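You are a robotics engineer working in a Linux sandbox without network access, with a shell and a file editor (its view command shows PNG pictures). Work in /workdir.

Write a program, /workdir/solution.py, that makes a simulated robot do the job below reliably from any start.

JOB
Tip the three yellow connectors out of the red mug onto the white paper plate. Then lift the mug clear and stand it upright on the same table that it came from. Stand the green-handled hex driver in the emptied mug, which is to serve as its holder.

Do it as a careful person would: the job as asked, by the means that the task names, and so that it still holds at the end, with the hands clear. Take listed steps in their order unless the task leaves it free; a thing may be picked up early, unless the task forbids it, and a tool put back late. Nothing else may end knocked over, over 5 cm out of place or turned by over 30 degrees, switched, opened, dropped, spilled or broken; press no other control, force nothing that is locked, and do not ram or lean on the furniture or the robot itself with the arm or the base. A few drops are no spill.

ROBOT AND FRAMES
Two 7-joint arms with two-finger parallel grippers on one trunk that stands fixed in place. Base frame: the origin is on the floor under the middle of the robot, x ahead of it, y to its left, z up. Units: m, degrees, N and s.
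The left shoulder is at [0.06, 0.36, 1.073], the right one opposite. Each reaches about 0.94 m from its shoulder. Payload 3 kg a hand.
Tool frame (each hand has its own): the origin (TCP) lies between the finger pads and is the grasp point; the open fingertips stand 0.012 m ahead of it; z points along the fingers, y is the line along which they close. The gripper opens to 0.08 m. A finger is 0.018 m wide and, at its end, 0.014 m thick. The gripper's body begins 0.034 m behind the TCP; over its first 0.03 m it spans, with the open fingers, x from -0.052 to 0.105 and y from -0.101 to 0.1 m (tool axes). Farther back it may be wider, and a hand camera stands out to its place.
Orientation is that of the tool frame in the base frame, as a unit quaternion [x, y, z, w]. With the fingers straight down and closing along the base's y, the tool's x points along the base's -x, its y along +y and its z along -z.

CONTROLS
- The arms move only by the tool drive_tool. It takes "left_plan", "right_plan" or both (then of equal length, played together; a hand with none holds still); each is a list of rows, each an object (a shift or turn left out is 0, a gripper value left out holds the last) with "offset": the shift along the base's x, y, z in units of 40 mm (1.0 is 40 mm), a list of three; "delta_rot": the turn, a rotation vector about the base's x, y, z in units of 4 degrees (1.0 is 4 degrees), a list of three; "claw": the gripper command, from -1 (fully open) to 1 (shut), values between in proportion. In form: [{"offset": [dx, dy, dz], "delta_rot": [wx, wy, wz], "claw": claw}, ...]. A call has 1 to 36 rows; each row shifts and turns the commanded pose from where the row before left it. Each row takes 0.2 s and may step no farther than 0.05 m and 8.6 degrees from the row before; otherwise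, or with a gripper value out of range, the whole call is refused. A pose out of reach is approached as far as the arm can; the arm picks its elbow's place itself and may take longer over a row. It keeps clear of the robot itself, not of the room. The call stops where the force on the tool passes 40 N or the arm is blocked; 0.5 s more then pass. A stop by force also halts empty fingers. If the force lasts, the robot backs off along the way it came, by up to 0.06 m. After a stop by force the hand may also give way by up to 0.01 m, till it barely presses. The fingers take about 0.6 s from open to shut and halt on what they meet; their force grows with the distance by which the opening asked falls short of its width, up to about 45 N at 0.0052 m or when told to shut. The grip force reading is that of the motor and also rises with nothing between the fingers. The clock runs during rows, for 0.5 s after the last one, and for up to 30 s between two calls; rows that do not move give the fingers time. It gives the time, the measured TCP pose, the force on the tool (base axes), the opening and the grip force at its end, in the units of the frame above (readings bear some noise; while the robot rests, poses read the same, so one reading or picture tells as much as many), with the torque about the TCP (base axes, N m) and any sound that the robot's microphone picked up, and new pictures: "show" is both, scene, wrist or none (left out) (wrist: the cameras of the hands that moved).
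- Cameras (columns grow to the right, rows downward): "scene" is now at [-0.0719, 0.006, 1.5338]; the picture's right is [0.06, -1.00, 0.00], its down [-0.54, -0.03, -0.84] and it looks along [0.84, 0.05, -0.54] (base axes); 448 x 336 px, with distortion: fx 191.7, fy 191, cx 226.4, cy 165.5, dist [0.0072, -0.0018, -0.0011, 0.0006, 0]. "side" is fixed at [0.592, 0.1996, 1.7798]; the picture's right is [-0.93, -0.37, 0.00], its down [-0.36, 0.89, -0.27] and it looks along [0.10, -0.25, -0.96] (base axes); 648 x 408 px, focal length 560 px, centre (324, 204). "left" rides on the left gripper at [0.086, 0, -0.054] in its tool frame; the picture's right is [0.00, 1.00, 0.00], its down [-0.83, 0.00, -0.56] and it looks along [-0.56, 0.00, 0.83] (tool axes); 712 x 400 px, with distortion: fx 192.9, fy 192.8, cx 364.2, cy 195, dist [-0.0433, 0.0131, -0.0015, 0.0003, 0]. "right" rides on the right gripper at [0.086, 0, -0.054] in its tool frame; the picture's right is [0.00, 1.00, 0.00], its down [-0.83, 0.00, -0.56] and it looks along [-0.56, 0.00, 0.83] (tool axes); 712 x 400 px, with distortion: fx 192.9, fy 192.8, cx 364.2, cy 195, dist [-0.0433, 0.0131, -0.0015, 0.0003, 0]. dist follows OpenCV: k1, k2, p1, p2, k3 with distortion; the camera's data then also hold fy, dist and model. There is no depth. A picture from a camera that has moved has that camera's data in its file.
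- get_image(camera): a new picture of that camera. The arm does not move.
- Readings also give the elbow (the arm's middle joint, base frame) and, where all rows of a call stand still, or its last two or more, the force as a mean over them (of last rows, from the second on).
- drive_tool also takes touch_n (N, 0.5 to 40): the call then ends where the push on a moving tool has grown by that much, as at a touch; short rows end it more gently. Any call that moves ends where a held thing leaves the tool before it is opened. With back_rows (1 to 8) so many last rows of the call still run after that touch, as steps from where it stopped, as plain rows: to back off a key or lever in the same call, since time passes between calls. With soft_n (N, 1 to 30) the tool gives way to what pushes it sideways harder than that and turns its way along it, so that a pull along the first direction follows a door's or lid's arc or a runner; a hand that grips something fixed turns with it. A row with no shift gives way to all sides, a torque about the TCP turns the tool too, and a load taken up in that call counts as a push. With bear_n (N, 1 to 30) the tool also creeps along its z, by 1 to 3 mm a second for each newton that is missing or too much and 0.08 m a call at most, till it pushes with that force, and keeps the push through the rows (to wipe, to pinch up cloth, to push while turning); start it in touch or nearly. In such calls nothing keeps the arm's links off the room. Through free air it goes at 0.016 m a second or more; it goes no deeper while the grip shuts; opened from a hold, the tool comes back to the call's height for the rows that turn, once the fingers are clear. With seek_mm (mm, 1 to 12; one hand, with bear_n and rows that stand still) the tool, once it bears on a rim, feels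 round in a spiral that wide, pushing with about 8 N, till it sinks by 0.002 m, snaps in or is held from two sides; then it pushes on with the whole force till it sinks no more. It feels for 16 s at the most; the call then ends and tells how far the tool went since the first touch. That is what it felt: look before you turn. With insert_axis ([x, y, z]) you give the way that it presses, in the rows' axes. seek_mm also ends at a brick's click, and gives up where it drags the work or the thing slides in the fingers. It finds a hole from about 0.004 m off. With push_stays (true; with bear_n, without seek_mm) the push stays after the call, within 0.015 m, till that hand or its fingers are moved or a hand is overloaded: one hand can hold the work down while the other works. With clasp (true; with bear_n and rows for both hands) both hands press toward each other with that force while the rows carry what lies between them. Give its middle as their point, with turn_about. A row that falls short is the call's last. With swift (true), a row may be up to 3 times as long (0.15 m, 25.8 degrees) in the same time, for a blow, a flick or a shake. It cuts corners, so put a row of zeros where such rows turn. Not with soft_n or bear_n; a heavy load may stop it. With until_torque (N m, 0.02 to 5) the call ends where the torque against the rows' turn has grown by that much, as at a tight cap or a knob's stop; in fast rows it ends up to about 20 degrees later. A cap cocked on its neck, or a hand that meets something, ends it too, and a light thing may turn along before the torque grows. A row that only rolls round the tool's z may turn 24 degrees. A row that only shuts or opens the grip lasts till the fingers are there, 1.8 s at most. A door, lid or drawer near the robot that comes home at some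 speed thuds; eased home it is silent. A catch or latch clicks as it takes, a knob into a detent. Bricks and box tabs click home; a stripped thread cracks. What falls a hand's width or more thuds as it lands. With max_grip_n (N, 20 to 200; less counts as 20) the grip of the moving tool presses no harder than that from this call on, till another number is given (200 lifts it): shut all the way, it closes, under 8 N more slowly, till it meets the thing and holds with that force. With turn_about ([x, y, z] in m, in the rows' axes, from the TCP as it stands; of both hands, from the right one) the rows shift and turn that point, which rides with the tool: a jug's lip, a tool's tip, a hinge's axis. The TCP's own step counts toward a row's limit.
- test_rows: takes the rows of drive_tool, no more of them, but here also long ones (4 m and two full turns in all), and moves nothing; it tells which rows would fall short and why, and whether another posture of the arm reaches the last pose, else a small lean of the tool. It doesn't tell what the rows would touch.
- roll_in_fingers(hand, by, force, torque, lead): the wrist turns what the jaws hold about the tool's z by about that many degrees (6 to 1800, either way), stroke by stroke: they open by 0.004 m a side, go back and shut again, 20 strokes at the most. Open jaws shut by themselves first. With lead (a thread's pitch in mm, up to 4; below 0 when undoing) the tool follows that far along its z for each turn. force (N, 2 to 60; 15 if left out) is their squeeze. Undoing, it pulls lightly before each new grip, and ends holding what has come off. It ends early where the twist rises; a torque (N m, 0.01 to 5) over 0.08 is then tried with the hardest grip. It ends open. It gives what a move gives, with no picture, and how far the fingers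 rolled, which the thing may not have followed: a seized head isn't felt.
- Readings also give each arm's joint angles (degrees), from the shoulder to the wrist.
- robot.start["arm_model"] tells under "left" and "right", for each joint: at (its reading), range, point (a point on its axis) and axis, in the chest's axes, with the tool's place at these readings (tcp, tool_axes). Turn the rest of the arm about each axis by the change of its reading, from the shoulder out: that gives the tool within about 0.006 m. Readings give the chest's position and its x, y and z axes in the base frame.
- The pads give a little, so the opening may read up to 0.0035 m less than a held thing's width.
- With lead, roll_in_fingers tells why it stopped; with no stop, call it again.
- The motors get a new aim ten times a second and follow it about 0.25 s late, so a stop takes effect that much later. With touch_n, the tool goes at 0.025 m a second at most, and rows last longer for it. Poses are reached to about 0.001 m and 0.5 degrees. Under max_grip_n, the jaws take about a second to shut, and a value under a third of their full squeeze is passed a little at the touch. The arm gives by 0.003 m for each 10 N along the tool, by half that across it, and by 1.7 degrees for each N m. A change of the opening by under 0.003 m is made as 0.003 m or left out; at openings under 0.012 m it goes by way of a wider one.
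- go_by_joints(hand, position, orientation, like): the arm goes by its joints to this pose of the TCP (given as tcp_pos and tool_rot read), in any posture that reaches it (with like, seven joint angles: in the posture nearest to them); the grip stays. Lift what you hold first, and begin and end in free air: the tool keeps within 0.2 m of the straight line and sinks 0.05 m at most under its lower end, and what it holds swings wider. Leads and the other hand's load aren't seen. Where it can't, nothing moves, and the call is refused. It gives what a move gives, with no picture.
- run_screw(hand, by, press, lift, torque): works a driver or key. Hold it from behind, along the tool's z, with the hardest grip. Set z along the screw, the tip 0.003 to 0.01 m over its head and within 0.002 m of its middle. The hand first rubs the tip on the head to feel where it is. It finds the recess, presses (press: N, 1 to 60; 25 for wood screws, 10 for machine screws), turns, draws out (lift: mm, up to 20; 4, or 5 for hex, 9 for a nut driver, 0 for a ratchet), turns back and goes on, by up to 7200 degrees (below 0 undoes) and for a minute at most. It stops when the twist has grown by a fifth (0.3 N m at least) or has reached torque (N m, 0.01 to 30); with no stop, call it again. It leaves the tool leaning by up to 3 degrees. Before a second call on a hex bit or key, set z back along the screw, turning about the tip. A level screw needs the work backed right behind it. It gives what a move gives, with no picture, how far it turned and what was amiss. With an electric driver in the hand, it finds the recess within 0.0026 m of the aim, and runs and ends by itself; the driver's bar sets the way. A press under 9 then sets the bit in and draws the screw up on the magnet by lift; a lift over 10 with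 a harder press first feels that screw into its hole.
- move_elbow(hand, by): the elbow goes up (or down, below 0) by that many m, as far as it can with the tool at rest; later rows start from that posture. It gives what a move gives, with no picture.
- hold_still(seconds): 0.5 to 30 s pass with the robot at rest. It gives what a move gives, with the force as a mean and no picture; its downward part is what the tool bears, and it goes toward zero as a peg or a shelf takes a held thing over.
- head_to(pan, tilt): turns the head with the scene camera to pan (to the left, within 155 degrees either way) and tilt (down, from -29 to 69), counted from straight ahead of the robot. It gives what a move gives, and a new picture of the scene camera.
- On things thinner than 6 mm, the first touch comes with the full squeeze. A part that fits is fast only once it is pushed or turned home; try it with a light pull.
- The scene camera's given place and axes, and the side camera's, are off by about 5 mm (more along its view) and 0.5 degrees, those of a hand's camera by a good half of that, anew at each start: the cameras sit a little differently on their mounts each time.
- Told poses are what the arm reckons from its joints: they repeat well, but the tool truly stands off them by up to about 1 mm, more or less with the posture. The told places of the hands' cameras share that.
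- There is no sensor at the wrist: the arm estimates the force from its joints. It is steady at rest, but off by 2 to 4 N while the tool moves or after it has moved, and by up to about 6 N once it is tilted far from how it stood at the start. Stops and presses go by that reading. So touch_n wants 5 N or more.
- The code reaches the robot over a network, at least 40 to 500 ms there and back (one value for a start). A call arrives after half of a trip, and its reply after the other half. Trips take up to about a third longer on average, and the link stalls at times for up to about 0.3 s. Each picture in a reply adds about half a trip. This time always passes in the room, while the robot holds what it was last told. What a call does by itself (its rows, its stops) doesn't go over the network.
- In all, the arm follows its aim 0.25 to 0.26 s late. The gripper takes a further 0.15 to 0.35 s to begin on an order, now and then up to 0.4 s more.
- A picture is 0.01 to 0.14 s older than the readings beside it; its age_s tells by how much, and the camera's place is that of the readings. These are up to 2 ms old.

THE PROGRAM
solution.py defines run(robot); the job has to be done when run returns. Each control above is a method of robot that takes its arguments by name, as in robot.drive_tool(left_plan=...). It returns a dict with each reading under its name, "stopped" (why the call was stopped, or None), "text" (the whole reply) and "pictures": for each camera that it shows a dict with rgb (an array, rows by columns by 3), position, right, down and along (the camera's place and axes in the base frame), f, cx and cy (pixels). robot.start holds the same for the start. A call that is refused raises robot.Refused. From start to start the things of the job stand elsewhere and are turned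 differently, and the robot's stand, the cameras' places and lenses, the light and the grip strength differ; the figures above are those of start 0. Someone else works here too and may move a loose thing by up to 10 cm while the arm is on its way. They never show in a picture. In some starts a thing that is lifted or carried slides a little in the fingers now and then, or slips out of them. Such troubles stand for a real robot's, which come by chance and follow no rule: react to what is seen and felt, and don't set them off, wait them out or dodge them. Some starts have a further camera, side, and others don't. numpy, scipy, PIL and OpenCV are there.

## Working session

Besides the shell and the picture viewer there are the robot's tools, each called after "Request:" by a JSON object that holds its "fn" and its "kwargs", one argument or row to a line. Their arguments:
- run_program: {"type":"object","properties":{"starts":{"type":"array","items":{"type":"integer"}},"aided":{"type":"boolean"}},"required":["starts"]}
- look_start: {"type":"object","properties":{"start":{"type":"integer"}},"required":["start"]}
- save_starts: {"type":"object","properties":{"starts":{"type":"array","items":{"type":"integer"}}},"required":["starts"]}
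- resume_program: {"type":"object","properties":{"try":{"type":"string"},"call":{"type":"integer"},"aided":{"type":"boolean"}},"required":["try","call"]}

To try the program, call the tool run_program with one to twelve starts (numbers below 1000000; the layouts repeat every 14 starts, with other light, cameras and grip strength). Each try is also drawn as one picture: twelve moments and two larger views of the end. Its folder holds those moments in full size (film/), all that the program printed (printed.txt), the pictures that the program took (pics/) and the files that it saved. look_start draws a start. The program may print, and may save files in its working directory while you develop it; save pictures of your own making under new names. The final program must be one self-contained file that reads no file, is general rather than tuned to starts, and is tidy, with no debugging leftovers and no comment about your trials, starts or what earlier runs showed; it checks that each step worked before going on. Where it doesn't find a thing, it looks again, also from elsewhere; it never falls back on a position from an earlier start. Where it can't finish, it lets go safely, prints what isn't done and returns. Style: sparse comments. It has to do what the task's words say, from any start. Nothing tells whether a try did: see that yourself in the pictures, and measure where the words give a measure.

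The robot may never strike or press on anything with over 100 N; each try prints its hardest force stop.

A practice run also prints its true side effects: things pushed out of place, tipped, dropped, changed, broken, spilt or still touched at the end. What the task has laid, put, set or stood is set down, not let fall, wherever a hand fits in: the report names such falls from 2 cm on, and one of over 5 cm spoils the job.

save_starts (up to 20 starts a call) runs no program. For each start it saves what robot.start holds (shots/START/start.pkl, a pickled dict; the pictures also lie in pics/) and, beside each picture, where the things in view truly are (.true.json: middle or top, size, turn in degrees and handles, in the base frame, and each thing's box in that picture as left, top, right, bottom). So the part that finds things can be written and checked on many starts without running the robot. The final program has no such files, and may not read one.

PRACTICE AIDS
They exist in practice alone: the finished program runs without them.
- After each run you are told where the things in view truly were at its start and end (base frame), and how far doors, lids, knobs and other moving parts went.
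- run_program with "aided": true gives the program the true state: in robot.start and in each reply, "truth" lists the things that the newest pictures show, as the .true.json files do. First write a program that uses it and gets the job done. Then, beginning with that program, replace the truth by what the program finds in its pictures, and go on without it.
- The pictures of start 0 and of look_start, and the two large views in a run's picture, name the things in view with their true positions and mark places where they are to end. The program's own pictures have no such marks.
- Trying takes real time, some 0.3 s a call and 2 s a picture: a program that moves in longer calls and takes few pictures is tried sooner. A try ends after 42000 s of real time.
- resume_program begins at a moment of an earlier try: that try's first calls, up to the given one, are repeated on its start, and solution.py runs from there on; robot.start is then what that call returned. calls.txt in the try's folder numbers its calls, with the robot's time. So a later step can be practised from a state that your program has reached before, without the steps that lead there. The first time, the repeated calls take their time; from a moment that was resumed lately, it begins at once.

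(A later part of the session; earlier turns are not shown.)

```bash
cd /workdir; cat src/a_geometry.py src/b_view.py src/c_find.py
```

```text
"""Tip the connectors from the mug onto the plate, stand the mug down, stand the hex driver in it."""
import itertools

import cv2
import numpy as np
from scipy.optimize import least_squares, minimize
from scipy.spatial import cKDTree
from scipy.spatial.transform import Rotation

X, Y, Z = np.eye(3)
DOWN = np.diag([-1.0, 1.0, -1.0])

# Mug frame: origin under the middle of its foot, z toward the mouth, handle toward -x.
MUG_R, MUG_H, MUG_FLOOR, MOUTH_R = 0.039, 0.095, 0.007, 0.0365
HANDLE = np.array([(-0.040, 0.072), (-0.046, 0.077), (-0.054, 0.079), (-0.065, 0.075), (-0.0715, 0.065),
                   (-0.073, 0.055), (-0.070, 0.042), (-0.061, 0.026), (-0.051, 0.019), (-0.039, 0.015)])
PLATE_R, PLATE_H, WELL_R = 0.11, 0.018, 0.065
CONNECTORS, CONNECTOR_AREA = 3, 270  # mm^2 from above
TALLEST, CARRY_HEIGHT, STANDOFF, HOVER, BRINK = 0.15, 0.03, 0.075, 0.11, 94

# Driver frame: origin in the middle of its green grip, x toward the tip.
GRIP_R, GRIP_LENGTH, BUTT, TIP = 0.0085, 0.085, -0.0525, 0.1195

# Tool frame.
CAMERA = np.array([0.086, 0.0, -0.054])
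OPEN, AJAR, FINGERTIP = 0.08, 0.04, 0.0125
STRAIGHT_ELBOW = 30.0
BODY = [((-0.027, 0.027), (-0.105, 0.105), (-0.11, -0.034)),
        ((0.075, 0.115), (-0.02, 0.02), (-0.08, -0.045)),
        ((-0.05, 0.05), (-0.05, 0.05), (-0.25, -0.11))]


def turn(axis, degrees):
    return Rotation.from_rotvec(np.radians(degrees) * np.asarray(axis, float)).as_matrix()


def unit(vector):
    return vector / np.linalg.norm(vector)


def heading(degrees):
    return turn(Z, degrees)[:, 0]


def azimuth(vector):
    return np.degrees(np.arctan2(vector[1], vector[0]))


def wrap(degrees, middle=0.0):
    return (degrees - middle + 180) % 360 - 180 + middle


def turn_between(first, second):
    return Rotation.from_matrix(second.R @ first.R.T).as_rotvec(degrees=True)


def flat_distance(a, b):
    return np.linalg.norm((np.asarray(a) - b)[..., :2], axis=-1)


def circle(radius, height=0.0, count=48):
    angles = np.linspace(0, 2 * np.pi, count, endpoint=False)
    return np.stack([radius * np.cos(angles), radius * np.sin(angles), np.full(count, height)], 1)


def box(spans, spacing=1.0):
    ticks = [np.linspace(low, high, int(abs(high - low) / spacing) + 2) for low, high in spans]
    return np.array(list(itertools.product(*ticks)))


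class Pose:
    def __init__(self, position, rotation=np.eye(3)):
        self.p, self.R = np.array(position, float), rotation

    def __matmul__(self, other):
        return Pose(self.place(other.p), self.R @ other.R)

    def __add__(self, shift):
        return Pose(self.p + shift, self.R)

    def place(self, points):
        return np.asarray(points) @ self.R.T + self.p

    def inverse(self):
        return Pose(-self.R.T @ self.p, self.R.T)

    def backed(self, distance):
        return self + -distance * self.R[:, 2]

    def tilt(self):
        return np.degrees(np.arccos(np.clip(self.R[2, 2], -1, 1)))


FINGERS = box([(-0.009, 0.009), (-AJAR / 2 - 0.014, AJAR / 2 + 0.014), (-0.03, FINGERTIP)], 0.02)
HAND = np.vstack([FINGERS] + [box(spans, 0.025) for spans in BODY])
DRIVER_POINTS = np.linspace(BUTT, TIP, 18)[:, None] * X


class View:
    """A white-balanced picture (white is 1) with its camera, and the hand that carries it, if any."""

    def __init__(self, picture, tool=None, opening=0.08, mount_error=np.zeros(3)):
        rgb = cv2.GaussianBlur(picture["rgb"].astype(np.float32), (0, 0), 0.6)
        pale = rgb[(np.ptp(rgb, axis=2) < 0.3 * rgb.max(2)) & (rgb.max(2) < 250)]
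        level = pale.mean(1)
        self.rgb = rgb / np.median(pale[level > 0.6 * np.percentile(level, 97)], axis=0)
        self.grey = self.rgb.mean(2)
        self.axes = np.array([picture["right"], picture["down"], picture["along"]], float)
        self.focal = np.array([picture["f"], picture.get("fy", picture["f"])])
        self.centre = np.array([picture["cx"], picture["cy"]])
        self.lens = np.array(picture.get("dist", np.zeros(5)), float)
        self.eye = np.array(picture["position"], float)
        self.tool = tool
        self.open = np.ones(self.grey.shape, np.float32)
        if tool is not None:
            self.eye += tool.R @ mount_error
            self.hide_hand(opening)

    def hide_hand(self, opening):
        parts = [box(BODY[0], 0.02) * [0.8, 1, 1]]
        for side in (-1, 1):
            inner = side * opening / 2
            parts.append(box([(-0.01, 0.01), (inner, inner + side * 0.015), (-0.007, 0.013)]))
            parts.append(box([(-0.011, 0.011), (inner + side * 0.008, inner + side * 0.026), (-0.036, -0.005)]))
        for part in parts:
            self.open[self.outline(self.tool.place(part))] = 0

    def outline(self, points):
        pixels = self.project(points)
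        pixels = pixels[np.abs(pixels).max(1) < 2000].round().astype(np.int32)
        mask = np.zeros(self.grey.shape, np.uint8)
        if len(pixels):
            cv2.fillConvexPoly(mask, cv2.convexHull(pixels), 1)
        return mask > 0

    def project(self, points):
        local = (np.asarray(points) - self.eye) @ self.axes.T
        depth = np.maximum(local[..., 2], 1e-4)
        x, y = local[..., 0] / depth, local[..., 1] / depth
        k1, k2, p1, p2, k3 = self.lens
        r2 = np.minimum(x * x + y * y, 5.0)
        gain = 1 + r2 * (k1 + r2 * (k2 + r2 * k3))
        xy = np.clip(x * y, -2.5, 2.5)
        bent = np.stack([x * gain + 2 * p1 * xy + p2 * (r2 + 2 * np.minimum(x * x, 5.0)),
                         y * gain + 2 * p2 * xy + p1 * (r2 + 2 * np.minimum(y * y, 5.0))], -1)
        return np.clip(bent * self.focal + self.centre, -3000, 3000)

    def ray(self, pixel):
        raw = ((np.asarray(pixel, float) - self.centre) / self.focal).reshape(1, 1, 2)
        return unit(np.append(cv2.undistortPoints(raw, np.eye(3), self.lens), 1) @ self.axes)

    def on_level(self, pixel, height):
        ray = self.ray(pixel)
        return self.eye + ray * (height - self.eye[2]) / min(ray[2], -1e-3)

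    def sample(self, image, points):
        pixels = self.project(points).astype(np.float32)
        rows = pixels.reshape(-1, pixels.shape[-2], 2)
        values = cv2.remap(image.astype(np.float32), rows, None, cv2.INTER_LINEAR)
        return values.reshape(pixels.shape[:-1] + image.shape[2:])

    def red(self):
        r, g, b = np.moveaxis(self.rgb, 2, 0)
        return (r > 1.7 * np.maximum(g, b)) & (r - np.maximum(g, b) > 0.12)

    def redness(self):
        """Share of each pixel that is red, scaled by the strongest red near it."""
        r, g, b = np.moveaxis(self.rgb, 2, 0)
        chroma = np.maximum(r - g - np.abs(g - b) - 0.02, 0)
        strongest = np.maximum(cv2.dilate(chroma, np.ones((5, 5))), 0.12)
        return np.clip(2.2 * chroma / strongest - 0.55, 0, 1)

    def green(self):
        r, g, b = np.moveaxis(self.rgb, 2, 0)
        return (g - np.maximum(r, b) > 0.025 + 0.13 * g) & (self.open > 0)

    def yellow(self):
        r, g, b = np.moveaxis(self.rgb, 2, 0)
        return (g - b > 0.025 + 0.38 * g) & (g > 0.58 * r) & (g < 1.02 * r) & (self.open > 0)

    def bare(self):
        """Where the picture shows a pale, even surface, as the table's is."""
        smooth = cv2.GaussianBlur(self.grey, (0, 0), 0.8)
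        slope = np.hypot(cv2.Sobel(smooth, -1, 1, 0), cv2.Sobel(smooth, -1, 0, 1)) / 8
        busy = (slope > 0.04 * smooth) | (smooth < 0.35) | (np.ptp(self.rgb, axis=2) > 0.3 * smooth)
        busy = cv2.morphologyEx(busy.astype(np.uint8), cv2.MORPH_CLOSE, np.ones((13, 13)))
        return (busy == 0) & (self.open > 0)


def blobs(mask, least):
    """Area and middle pixel of each patch of a mask, the largest first."""
    _, _, stats, middles = cv2.connectedComponentsWithStats(mask.astype(np.uint8))
    found = [(area, middle) for area, middle in zip(stats[1:, 4], middles[1:]) if area >= least]
    return sorted(found, key=lambda blob: -blob[0])


def mount_error(view):
    """How far a hand's camera sits off its told place, from the outline of the open finger pads."""
    outline = np.array([(0.0106, 0.0479, 0.0086), (0.0106, 0.04, 0.0086), (-0.0078, 0.04, 0.0086),
                        (-0.0078, 0.04, -0.005), (-0.0078, 0.0479, -0.005), (0.0106, 0.0479, -0.005)])
    pads = np.array([outline, outline * [1, -1, 1]])

    def cost(millimetres, gap):
        corners = view.project(view.tool.place(pads - millimetres / 1000))
        edges = np.roll(corners, -1, 1) - corners
        out = edges[..., ::-1] * [1, -1] / np.linalg.norm(edges, axis=2, keepdims=True)
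        out *= np.sign(((corners - corners.mean(1, keepdims=True)) * out).sum(2, keepdims=True))
        points = corners[:, :, None] + np.linspace(0.15, 0.85, 8)[:, None] * edges[:, :, None]
        outer, inner = (cv2.remap(view.grey, (points + step * out[:, :, None]).reshape(12, 8, 2).astype(np.float32),
                                  None, cv2.INTER_LINEAR) for step in (gap, -gap))
        return -((outer - inner) / (outer + inner + 0.1)).mean(1) @ np.tile([1, 0.3, 0.3, 1, 1, 1], 2)

    rough = min(box([(-8, 8)] * 3, 2.1), key=lambda shift: cost(shift, 2.5))
    fit = minimize(cost, rough, args=(1.5,), method="Nelder-Mead",
                   options={"initial_simplex": rough + np.eye(4, 3), "xatol": 0.05, "fatol": 1e-3})
    return fit.x / 1000 if fit.fun < -1.5 else np.zeros(3)


def handle_rings():
    along = np.gradient(HANDLE, axis=0)
    across = along[:, ::-1] * [1, -1] / np.linalg.norm(along, axis=1, keepdims=True)
    section = circle(1, count=10)
    flat = HANDLE[:, None] + 0.0042 * section[None, :, :1] * across[:, None]
    return np.stack([flat[..., 0], np.tile(0.0072 * section[:, 1], (len(HANDLE), 1)), flat[..., 1]], -1)


MUG_BODY = np.vstack([circle(MUG_R - 0.006), circle(MUG_R - 0.001, 0.006), circle(MUG_R, MUG_H)])
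MUG_MOUTH = circle(MOUTH_R, MUG_H)
MUG_HANDLE = handle_rings()
MUG_POINTS = np.vstack([MUG_BODY, MUG_HANDLE.reshape(-1, 3)])


def draw_mug(view, mug, corner, shape):
    """The red parts of a mug at this pose, as they would show in a window of the picture."""
    canvas = np.zeros((shape[0] * 3, shape[1] * 3), np.uint8)

    def pixels(points):
        return ((view.project(mug.place(points)) - corner + 0.5) * 3 - 0.5).round().astype(np.int32)

    rings = pixels(MUG_HANDLE)
    for part in [pixels(MUG_BODY)] + [np.vstack(pair) for pair in zip(rings, rings[1:])]:
        cv2.fillConvexPoly(canvas, cv2.convexHull(part), 255)
    if mug.inverse().place(view.eye)[2] > MUG_H:
        cv2.fillConvexPoly(canvas, cv2.convexHull(pixels(MUG_MOUTH)), 0)
    return cv2.resize(canvas, shape[::-1], interpolation=cv2.INTER_AREA).astype(np.float32) / 255


def fit_mug(views, pose_of, count, stiffness=0.0):
    """Fit pose_of(count numbers, in mm or degrees) to the red in the views; also gives the overlap, 0 to 1."""
    windows = []
    for view in views:
        pixels = view.project(pose_of(np.zeros(count)).place(MUG_POINTS))
        low = np.maximum(pixels.min(0) - 25, 0).astype(int)
        high = np.minimum(pixels.max(0) + 25, view.grey.shape[::-1]).astype(int)
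        if (high - low).min() > 30:
            crop = np.s_[low[1]:high[1], low[0]:high[0]]
            windows.append((view, low, view.redness()[crop] * view.open[crop], view.open[crop]))
    numbers = np.zeros(count)
    if not windows:
        return pose_of(numbers), 0.0

    def pairs(values):
        return [(draw_mug(view, pose_of(values), low, red.shape) * free, red) for view, low, red, free in windows]

    def misfit(values, blur):
        parts = [cv2.GaussianBlur(drawn - red, (0, 0), blur)[::2, ::2].ravel() for drawn, red in pairs(values)]
        return np.concatenate(parts + [stiffness * values])

    for blur in (5.0, 2.5, 1.2):
        def slopes(values, blur):
            return np.stack([misfit(values + step, blur) - misfit(values - step, blur)
                             for step in 0.5 * np.eye(count)], 1)

        numbers = least_squares(misfit, numbers, slopes, args=(blur,), x_scale=5.0, ftol=2e-3, max_nfev=10).x
    both = pairs(numbers)
    union = sum(np.maximum(*pair).sum() for pair in both)
    return pose_of(numbers), sum(np.minimum(*pair).sum() for pair in both) / max(union, 1)


def fit_standing_mug(views, guess, free_height=False):
    def pose_of(v):
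        return Pose(guess.p + np.array([v[0], v[1], v[3] if free_height else 0]) / 1000, turn(Z, 1.5 * v[2]) @ guess.R)

    return fit_mug(views, pose_of, 4 if free_height else 3)


def fit_held_mug(view, guess):
    """A mug between the pads shifts and turns mainly in their plane."""
    def pose_of(v):
        slide = Pose(np.array([v[0], 0.3 * v[1], v[2]]) / 1000,
                     Rotation.from_rotvec([0.3 * v[3], v[4], 0.3 * v[5]], degrees=True).as_matrix())
        return view.tool @ slide @ guess

    mug, overlap = fit_mug([view], pose_of, 6, stiffness=0.05)
    return view.tool.inverse() @ mug, overlap


def locate_red(views):
    """The place where the lines of sight to mug-sized red patches meet."""
    sights = [(view, view.ray(pixel), area) for view in views for area, pixel in blobs(view.red(), 25)[:3]]
    best, most = None, 0.0
    for (a, ray_a, _), (b, ray_b, _) in itertools.combinations(sights, 2):
        if a is b or abs(ray_a @ ray_b) > 0.98:
            continue
        reach = np.linalg.lstsq(np.stack([ray_a, -ray_b], 1), b.eye - a.eye, rcond=None)[0]
        point = (a.eye + reach[0] * ray_a + b.eye + reach[1] * ray_b) / 2
        areas = [area * ((point - view.eye) @ view.axes[2] / view.focal[0]) ** 2 for view, ray, area in sights
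                 if np.linalg.norm(np.cross(point - view.eye, ray)) < 0.025]
        if reach.min() > 0.1 and len(areas) > 1 and sum(np.minimum(areas, 0.005)) > max(most, 0.002):
            best, most = point, sum(np.minimum(areas, 0.005))
    return best


def search_mug(views, foot, free_height=False):
    """Fit a standing mug near foot with its handle tried all round."""
    mug, _ = max((fit_standing_mug(views, Pose(foot, turn(Z, yaw)), free_height) for yaw in range(0, 360, 60)),
                 key=lambda fit: fit[1])
    return fit_standing_mug(views, mug, free_height)


def level_grid(middle, half, step):
    ticks = np.arange(-half, half + step / 2, step)
    return middle + ticks[None, :, None] * X + ticks[:, None, None] * Y


def find_plate(views, table, near, within):
    """The middle of the plate, from its round rim and well, and how clearly they show (0 to 1)."""
    step, total, seen = 0.002, 0.0, 0.0
    for radius, height, weight in ((PLATE_R, PLATE_H, 1.0), (0.077, 0.013, 0.4), (WELL_R, 0.004, 0.4)):
        grid = level_grid(np.append(near[:2], table + height), within + PLATE_R + 0.01, step)
        spokes = level_grid(np.zeros(3), radius + 3 * step - radius % step, step)
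        ring = np.exp(-((np.linalg.norm(spokes, axis=2) - radius) / 0.002) ** 2)
        ring *= weight / ring.sum()
        twice = 2 * np.arctan2(spokes[..., 1], spokes[..., 0])
        for view in views:
            grey = cv2.GaussianBlur(view.sample(view.grey, grid), (0, 0), 0.8)
            usable = cv2.erode((view.sample(view.open, grid) > 0.99).astype(np.float32), np.ones((5, 5)))
            gx, gy = cv2.Sobel(grey, -1, 1, 0) / 8, cv2.Sobel(grey, -1, 0, 1) / 8
            scale = usable / (gx * gx + gy * gy + 0.012 ** 2)
            total = total + cv2.filter2D((gx * gx - gy * gy) * scale, -1, ring * np.cos(twice))
            total = total + cv2.filter2D(2 * gx * gy * scale, -1, ring * np.sin(twice))
            seen = seen + cv2.filter2D(usable, -1, ring)
    score = total / np.maximum(seen, 0.8 * len(views) ** 0.7) * (flat_distance(grid, near) <= within)
    best = np.unravel_index(score.argmax(), score.shape)
    return np.append(grid[best][:2], table), score[best]


def green_bar(view, plane, half):
    """The driver's grip in the xy plane of a pose: its two ends, its width and how much of it shows green."""
    step = 0.001
    grid = level_grid(np.zeros(3), half, step)
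    green = (view.sample(view.green(), plane.place(grid)) > 0.5).astype(np.uint8)
    count, labels = cv2.connectedComponents(cv2.dilate(green, np.ones((29, 29))))
    if count < 2:
        return None
    points = grid[(labels == np.bincount(labels[green > 0]).argmax()) & (green > 0)]
    if len(points) < 250:
        return None
    middle, size, angle = cv2.minAreaRect((points[:, :2] * 1000).astype(np.float32))
    along = plane.R @ heading(angle if size[0] > size[1] else angle + 90)
    middle = plane.place(np.append(middle, 0) / 1000)
    sight = view.eye - middle
    overhang = GRIP_R * (sight @ along) / abs(sight @ plane.R[:, 2])
    return middle + 0.6 * overhang * along, along, max(size) / 1000 - abs(overhang), min(size) / 1000


def find_driver(view, table):
    """The lying driver's pose: origin in the middle of its green grip, x toward its tip."""
    for _, pixel in blobs(view.green(), 12)[:4]:
        bar = green_bar(view, Pose(view.on_level(pixel, table + GRIP_R)), 0.11)
        if bar is None:
            continue
        middle, along, length, width = bar
        if abs(length - GRIP_LENGTH) > 0.018 or width > 0.045:
            continue
        ends = [Pose(middle, turn(Z, azimuth(way))) for way in (along, -along)]
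        return max(ends, key=lambda driver: tip_evidence(view, driver))
    return None


def tip_evidence(view, driver):
    """Grows where a dark cap lies behind the grip and a thin brass shaft ahead of it."""
    half = GRIP_LENGTH / 2
    cap = view.sample(view.grey, driver.place(box([(-half - 0.009, -half - 0.004), (-0.004, 0.004), (0, 0.002)], 0.002)))
    lanes = np.arange(-0.012, 0.0121, 0.001)[:, None, None] * Y + np.linspace(half + 0.015, half + 0.07, 20)[:, None] * X
    colours = view.sample(view.rgb, driver.place(lanes))
    brass = (colours[..., 0] - colours[..., 2]).mean(1)
    return 4 * (brass[7:-7].max() - np.median(brass)) - np.median(cap)


def measure_held_driver(view, tool, guess):
    """The driver's pose in the tool frame, as another camera sees it in the plane of the pads."""
    plane = tool @ Pose(guess.p, turn(X, 90))
    bar = green_bar(view, plane, 0.08)
    if bar is None or abs(bar[2] - GRIP_LENGTH) > 0.014 or bar[3] > 0.032:
        return None
    along = tool.R.T @ bar[1]
    along *= np.sign(along @ guess.R[:, 0])
    return pinched(Pose(tool.inverse().place(bar[0]), np.stack([along, guess.R[:, 1], guess.R[:, 2]], 1)))


def pinched(driver):
    """A driver's pose in the tool frame once the shut pads have drawn it into their plane."""
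    along, across = unit(driver.R[:, 0] * [1, 0, 1]), Y * np.sign(driver.R[1, 1])
    return Pose(driver.p * [1, 0, 1], np.stack([along, across, np.cross(along, across)], 1))


def driver_stands_in(views, mug):
    """Whether all views show green at one place well above the mug's mouth."""
    space = np.vstack([level_grid(mug.p + (MUG_H + height) * Z, 0.08, 0.002) for height in (0.025, 0.032, 0.039)])
    return np.all([view.sample(view.green(), space) > 0.5 for view in views], axis=0).sum() > 20


def yellow_in_mug(view, mug):
    mouth = view.outline(mug.place(circle(MOUTH_R - 0.003, MUG_H)))
    return bool(blobs(view.yellow() & mouth, 0.002 * mouth.sum() + 4))


def find_connectors(view, plate):
    """The places of the yellow patches on and round the plate, and how many connectors each is worth."""
    grid = level_grid(plate + 0.01 * Z, 0.24, 0.001)
    patches = cv2.morphologyEx((view.sample(view.yellow(), grid) > 0.5).astype(np.uint8), cv2.MORPH_CLOSE, np.ones((3, 3)))
    return [(grid[round(row), round(column)], max(round(area / CONNECTOR_AREA), 1))
            for area, (column, row) in blobs(patches, 0.25 * CONNECTOR_AREA) if area < 5 * CONNECTOR_AREA]


class Clutter:
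    """What may stand on the table round a thing: all that the views do not show in front of bare table."""

    def __init__(self, views, table, thing, known=np.zeros((0, 3))):
        grid = level_grid(np.append(thing.mean(0)[:2], table), 0.32, 0.008)
        masks = [np.dstack([view.bare(), view.open]) for view in views]

        def clear(height):
            votes, voters = np.sum([view.sample(mask, grid + height * Z) > 0.5 for view, mask in zip(views, masks)],
                                   axis=0).transpose(2, 0, 1)
            return 3 * votes > voters

        bare = clear(0.0) | (cKDTree(np.vstack([thing, known])[:, :2]).query(grid[..., :2])[0] < 0.035)
        _, labels = cv2.connectedComponents(cv2.erode(clear(0.0).astype(np.uint8), np.ones((3, 3))))
        top = np.zeros(bare.shape, np.uint8)
        if labels.any():
            widest = labels == np.bincount(labels[labels > 0]).argmax()
            cv2.fillConvexPoly(top, cv2.convexHull(cv2.findNonZero(widest.astype(np.uint8))), 1)
        top[[0, -1]] = 0
        self.beyond = cKDTree(grid[top == 0][:, :2])
        self.covered = cKDTree(np.vstack([grid[~bare | (top == 0)], known])[:, :2])
        standing, points = ~bare & (top > 0), [known]
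        for height in np.arange(0.008, TALLEST, 0.008):
            standing &= ~clear(height)
            if height > 0.03:
                points.append(grid[standing] + height * Z)
        self.things = cKDTree(np.vstack(points))

    def room(self, points):
        return self.things.query(points, distance_upper_bound=0.06)[0].min(initial=0.06)

    def inside(self, point):
        return self.beyond.query(point[:2])[0]

    def margin(self, points):
        """How much bare table there is round these points, seen from above."""
        return self.covered.query(np.reshape(points, (-1, 3))[:, :2])[0].min()
```

```bash
cd /workdir; cat src/d_arm.py src/e_poses.py
```

```text
class Setback(Exception):
    """A step has not worked, so things have to be looked at anew."""


class Chain:
    """An arm's joints, for telling beforehand how easily it takes a pose."""

    def __init__(self, start, hand):
        model = start["arm_model"][hand]
        chest = Pose(start["chest position"], np.array(start["chest axes"]).T)
        self.zero, self.limits = np.array(model["at"]), np.array(model["range"])
        self.points, self.axes = chest.place(model["point"]), np.array(model["axis"]) @ chest.R.T
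        self.tool = chest @ Pose(model["tcp"], np.array(model["tool_axes"]).T)

    def forward(self, angles):
        link, points, axes = Pose(np.zeros(3)), [], []
        turns = Rotation.from_rotvec(self.axes * (angles - self.zero)[:, None], degrees=True).as_matrix()
        for point, axis, rotation in zip(self.points, self.axes, turns):
            points.append(link.place(point))
            axes.append(link.R @ axis)
            link = link @ Pose(point - rotation @ point, rotation)
        return link @ self.tool, np.array(points), np.array(axes)

    def solve(self, pose):
        """Joint angles with the elbow up, and the degrees to spare before a limit (below 0: out of reach)."""
        angles, free = self.zero * [1, 1, 0, 1, 1, 1, 1], [0, 1, 3, 4, 5]
        for _ in range(20):
            tool, points, axes = self.forward(angles)
            error = np.append(pose.p - tool.p, 0.3 * (pose.R[:, 2] - tool.R[:, 2]))
            if np.linalg.norm(error) < 0.001:
                break
            slopes = np.hstack([np.cross(axes, tool.p - points), 0.3 * np.cross(axes, tool.R[:, 2])])[free]
            step = np.degrees(np.linalg.solve(slopes @ slopes.T + 2e-4 * np.eye(5), slopes @ error))
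            angles[free] += step * min(1, 25 / np.abs(step).max())
            angles[3] = max(angles[3], STRAIGHT_ELBOW)
        roll = azimuth(tool.R.T @ pose.R[:, 0]) * np.sign(axes[6] @ tool.R[:, 2])
        angles[6] = wrap(angles[6] + roll, self.limits[6].mean())
        spare = min((angles - self.limits[:, 0]).min(), (self.limits[:, 1] - angles).min(), angles[3] - STRAIGHT_ELBOW)
        return angles, spare if np.linalg.norm(error) < 0.001 else -1.0

    def spare(self, poses):
        return min(self.solve(pose)[1] for pose in poses)


def subdivide(start, poses, step, swing):
    path = []
    for last, pose in zip([start] + poses, poses):
        rotation = turn_between(last, pose)
        count = int(max(np.linalg.norm(pose.p - last.p) / step, np.linalg.norm(rotation) / swing) + 0.999) or 1
        path += [Pose(last.p + share * (pose.p - last.p), turn(rotation, share) @ last.R)
                 for share in np.arange(1, count + 1) / count]
    return path


class Arm:
    def __init__(self, robot, hand):
        self.robot, self.hand = robot, hand
        self.side = 1 if hand == "left" else -1
        self.chain = Chain(robot.start, hand)
        self.load, self.held = None, None
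        self.read(robot.start)
        self.mount = mount_error(View(robot.start["pictures"][hand], self.pose, self.opening))

    def read(self, reply):
        self.pose = Pose(reply[f"{self.hand}_tcp_pos"], Rotation.from_quat(reply[f"{self.hand}_tool_rot"]).as_matrix())
        self.opening = reply[f"{self.hand}_gripper_width"]
        self.angles = np.array(reply[f"{self.hand}_joint angles"])

    def look(self):
        return View(self.robot.get_image(camera=self.hand)["pictures"][self.hand], self.pose, self.opening, self.mount)

    def plan(self, path, **more):
        return {f"{self.hand}_plan": [
            {"offset": ((pose.p - last.p) / 0.04).tolist(), "delta_rot": (turn_between(last, pose) / 4).tolist(), **more}
            for last, pose in zip([self.pose] + path, path)]}

    def can_follow(self, poses):
        try:
            return "would fall short" not in self.robot.test_rows(**self.plan(poses))["text"]
        except self.robot.Refused:
            return False

    def move(self, poses, step=0.04, swing=8.0, touch=None):
        """Go through the poses; with touch (N), stop at a touch and tell whether there was one."""
        options = {"touch_n": touch} if touch else {}
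        while poses:
            path = subdivide(self.pose, poses, step, swing)
            path, poses = path[:36], path[36:]
            reply = self.robot.drive_tool(**self.plan(path), **options)
            self.read(reply)
            stop = reply["stopped"] or ""
            if self.load is not None and (self.opening < 0.005 or "left the tool" in stop):
                self.load = self.held = None
                raise Setback("it slipped out of the fingers")
            if stop and touch:
                return True
            if stop or np.linalg.norm(self.pose.p - path[-1].p) > 0.008:
                raise Setback(f"the {self.hand} arm fell short: {stop}")
        return False

    def carry(self, poses, **options):
        """As move, for poses of the held thing."""
        return self.move([pose @ self.held.inverse() for pose in poses], **options)

    def grip(self, opening):
        claw = 1 - 2 * opening / OPEN
        self.read(self.robot.drive_tool(**{f"{self.hand}_plan": [{"claw": claw}]}))

    def raised(self, pose, level):
        """The pose, lifted if need be till the hand and its load are above a level."""
        points = HAND if self.load is None else np.vstack([HAND, self.held.place(self.load)])
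        return pose + max(level - pose.place(points)[:, 2].min(), 0) * Z

    def route(self, goal, level):
        """Up to a level, across while the wrist turns the way that its joints allow, and down."""
        first, last = self.raised(self.pose, level), self.raised(goal, level)
        change = self.chain.solve(last)[0] - self.angles
        count = int(np.abs(change).max() / 35) + 1
        between = [Pose(first.p + share * (last.p - first.p), self.chain.forward(self.angles + share * change)[0].R)
                   for share in np.arange(1, count) / count]
        return [first] + [self.raised(pose, level) for pose in between] + [last, goal]


def watching(target, yaw, slope, distance):
    """The tool pose whose camera sees the target along yaw, slope degrees below level, clear of the fingers."""
    rotation = turn(Z, yaw) @ turn(Y, min(slope - 66, 0)) @ DOWN
    return Pose(target - distance * turn(Z, yaw) @ turn(Y, slope) @ X - rotation @ CAMERA, rotation)


def handle_grip(slope):
    """The tool in the mug's frame, pinching the top of the handle with the camera above."""
    return Pose((-0.065, 0, 0.071), turn(Y, slope - 90) @ DOWN @ turn(Z, 180))


def pouring(plate, yaw, tilt):
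    """The mug with its lip low over the plate's well, short of the middle by about the connectors' run."""
    rotation = turn(Z, yaw) @ turn(Y, tilt)
    return Pose(plate - 0.045 * heading(yaw) + CARRY_HEIGHT * Z - rotation @ [MUG_R, 0, MUG_H], rotation)


def carrying(mug, plate, yaw, upright):
    """The mug's way from its place to the brink of pouring: low, and upright for that share of it."""
    middle = MUG_H / 2 * Z
    start, end = mug.place(middle), pouring(plate, yaw, BRINK).place(middle)
    way = []
    for share in np.linspace(0, 1, 9):
        tilt = BRINK * max(share - upright, 0) / (1 - upright)
        rotation = turn(Z, yaw + (1 - share) * wrap(azimuth(mug.R[:, 0]) - yaw)) @ turn(Y, tilt)
        pose = Pose(start + min(share / 0.8, 1) * (end - start) - rotation @ middle, rotation)
        way.append(pose + (plate[2] + CARRY_HEIGHT - pose.place(MUG_BODY)[:, 2].min()) * Z)
    return way


def driver_grips():
    """Tool poses in the lying driver's frame, each with a cost that grows as it departs from the plain one."""
    grips = []
    for flip, lean, along, roll, skew in itertools.product(
            (0, 180), (0, 10, -10, -18, -26, 20, 32), (-0.012, -0.026, 0.01, 0.03), (0, -7, 7), (0, -10, 10, -20, 20)):
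        rotation = turn(Z, skew) @ turn(X, roll) @ turn(Y, -lean) @ turn(Z, flip) @ DOWN
        lift = -GRIP_R - (FINGERS @ rotation.T)[:, 2].min()
        grip = Pose(along * X + lift * rotation[:, 2] / rotation[2, 2], rotation)
        if grip.place(HAND[len(FINGERS):])[:, 2].min() > 0.004:
            cost = flip / 90 + abs(lean) / 20 + abs(along + 0.012) / 0.015 + abs(roll) / 4 + abs(skew) / 10
            grips.append((cost, grip))
    return grips


def inserting(mug, yaw):
    """The driver's way into the mug, tip first, leaning ever more toward yaw as it will when let go."""
    way = []
    for back, height, lean in ((0, MUG_H + 0.05, 12), (0, MUG_H + 0.015, 12), (0.012, 0.05, 17),
                               (0.023, MUG_FLOOR + 0.012, 26), (0.023, MUG_FLOOR, 26)):
        rotation = turn(Z, yaw + 180) @ turn(Y, 90 - lean)
        way.append(Pose(mug.p - back * heading(yaw) + height * Z - TIP * rotation[:, 0], rotation))
    return way


def solid_mug(mug):
    rings = [circle(MUG_R, height, 32) for height in np.linspace(0, MUG_H, 12)]
    return mug.place(np.vstack(rings + [MUG_POINTS, np.zeros(3)]))
```

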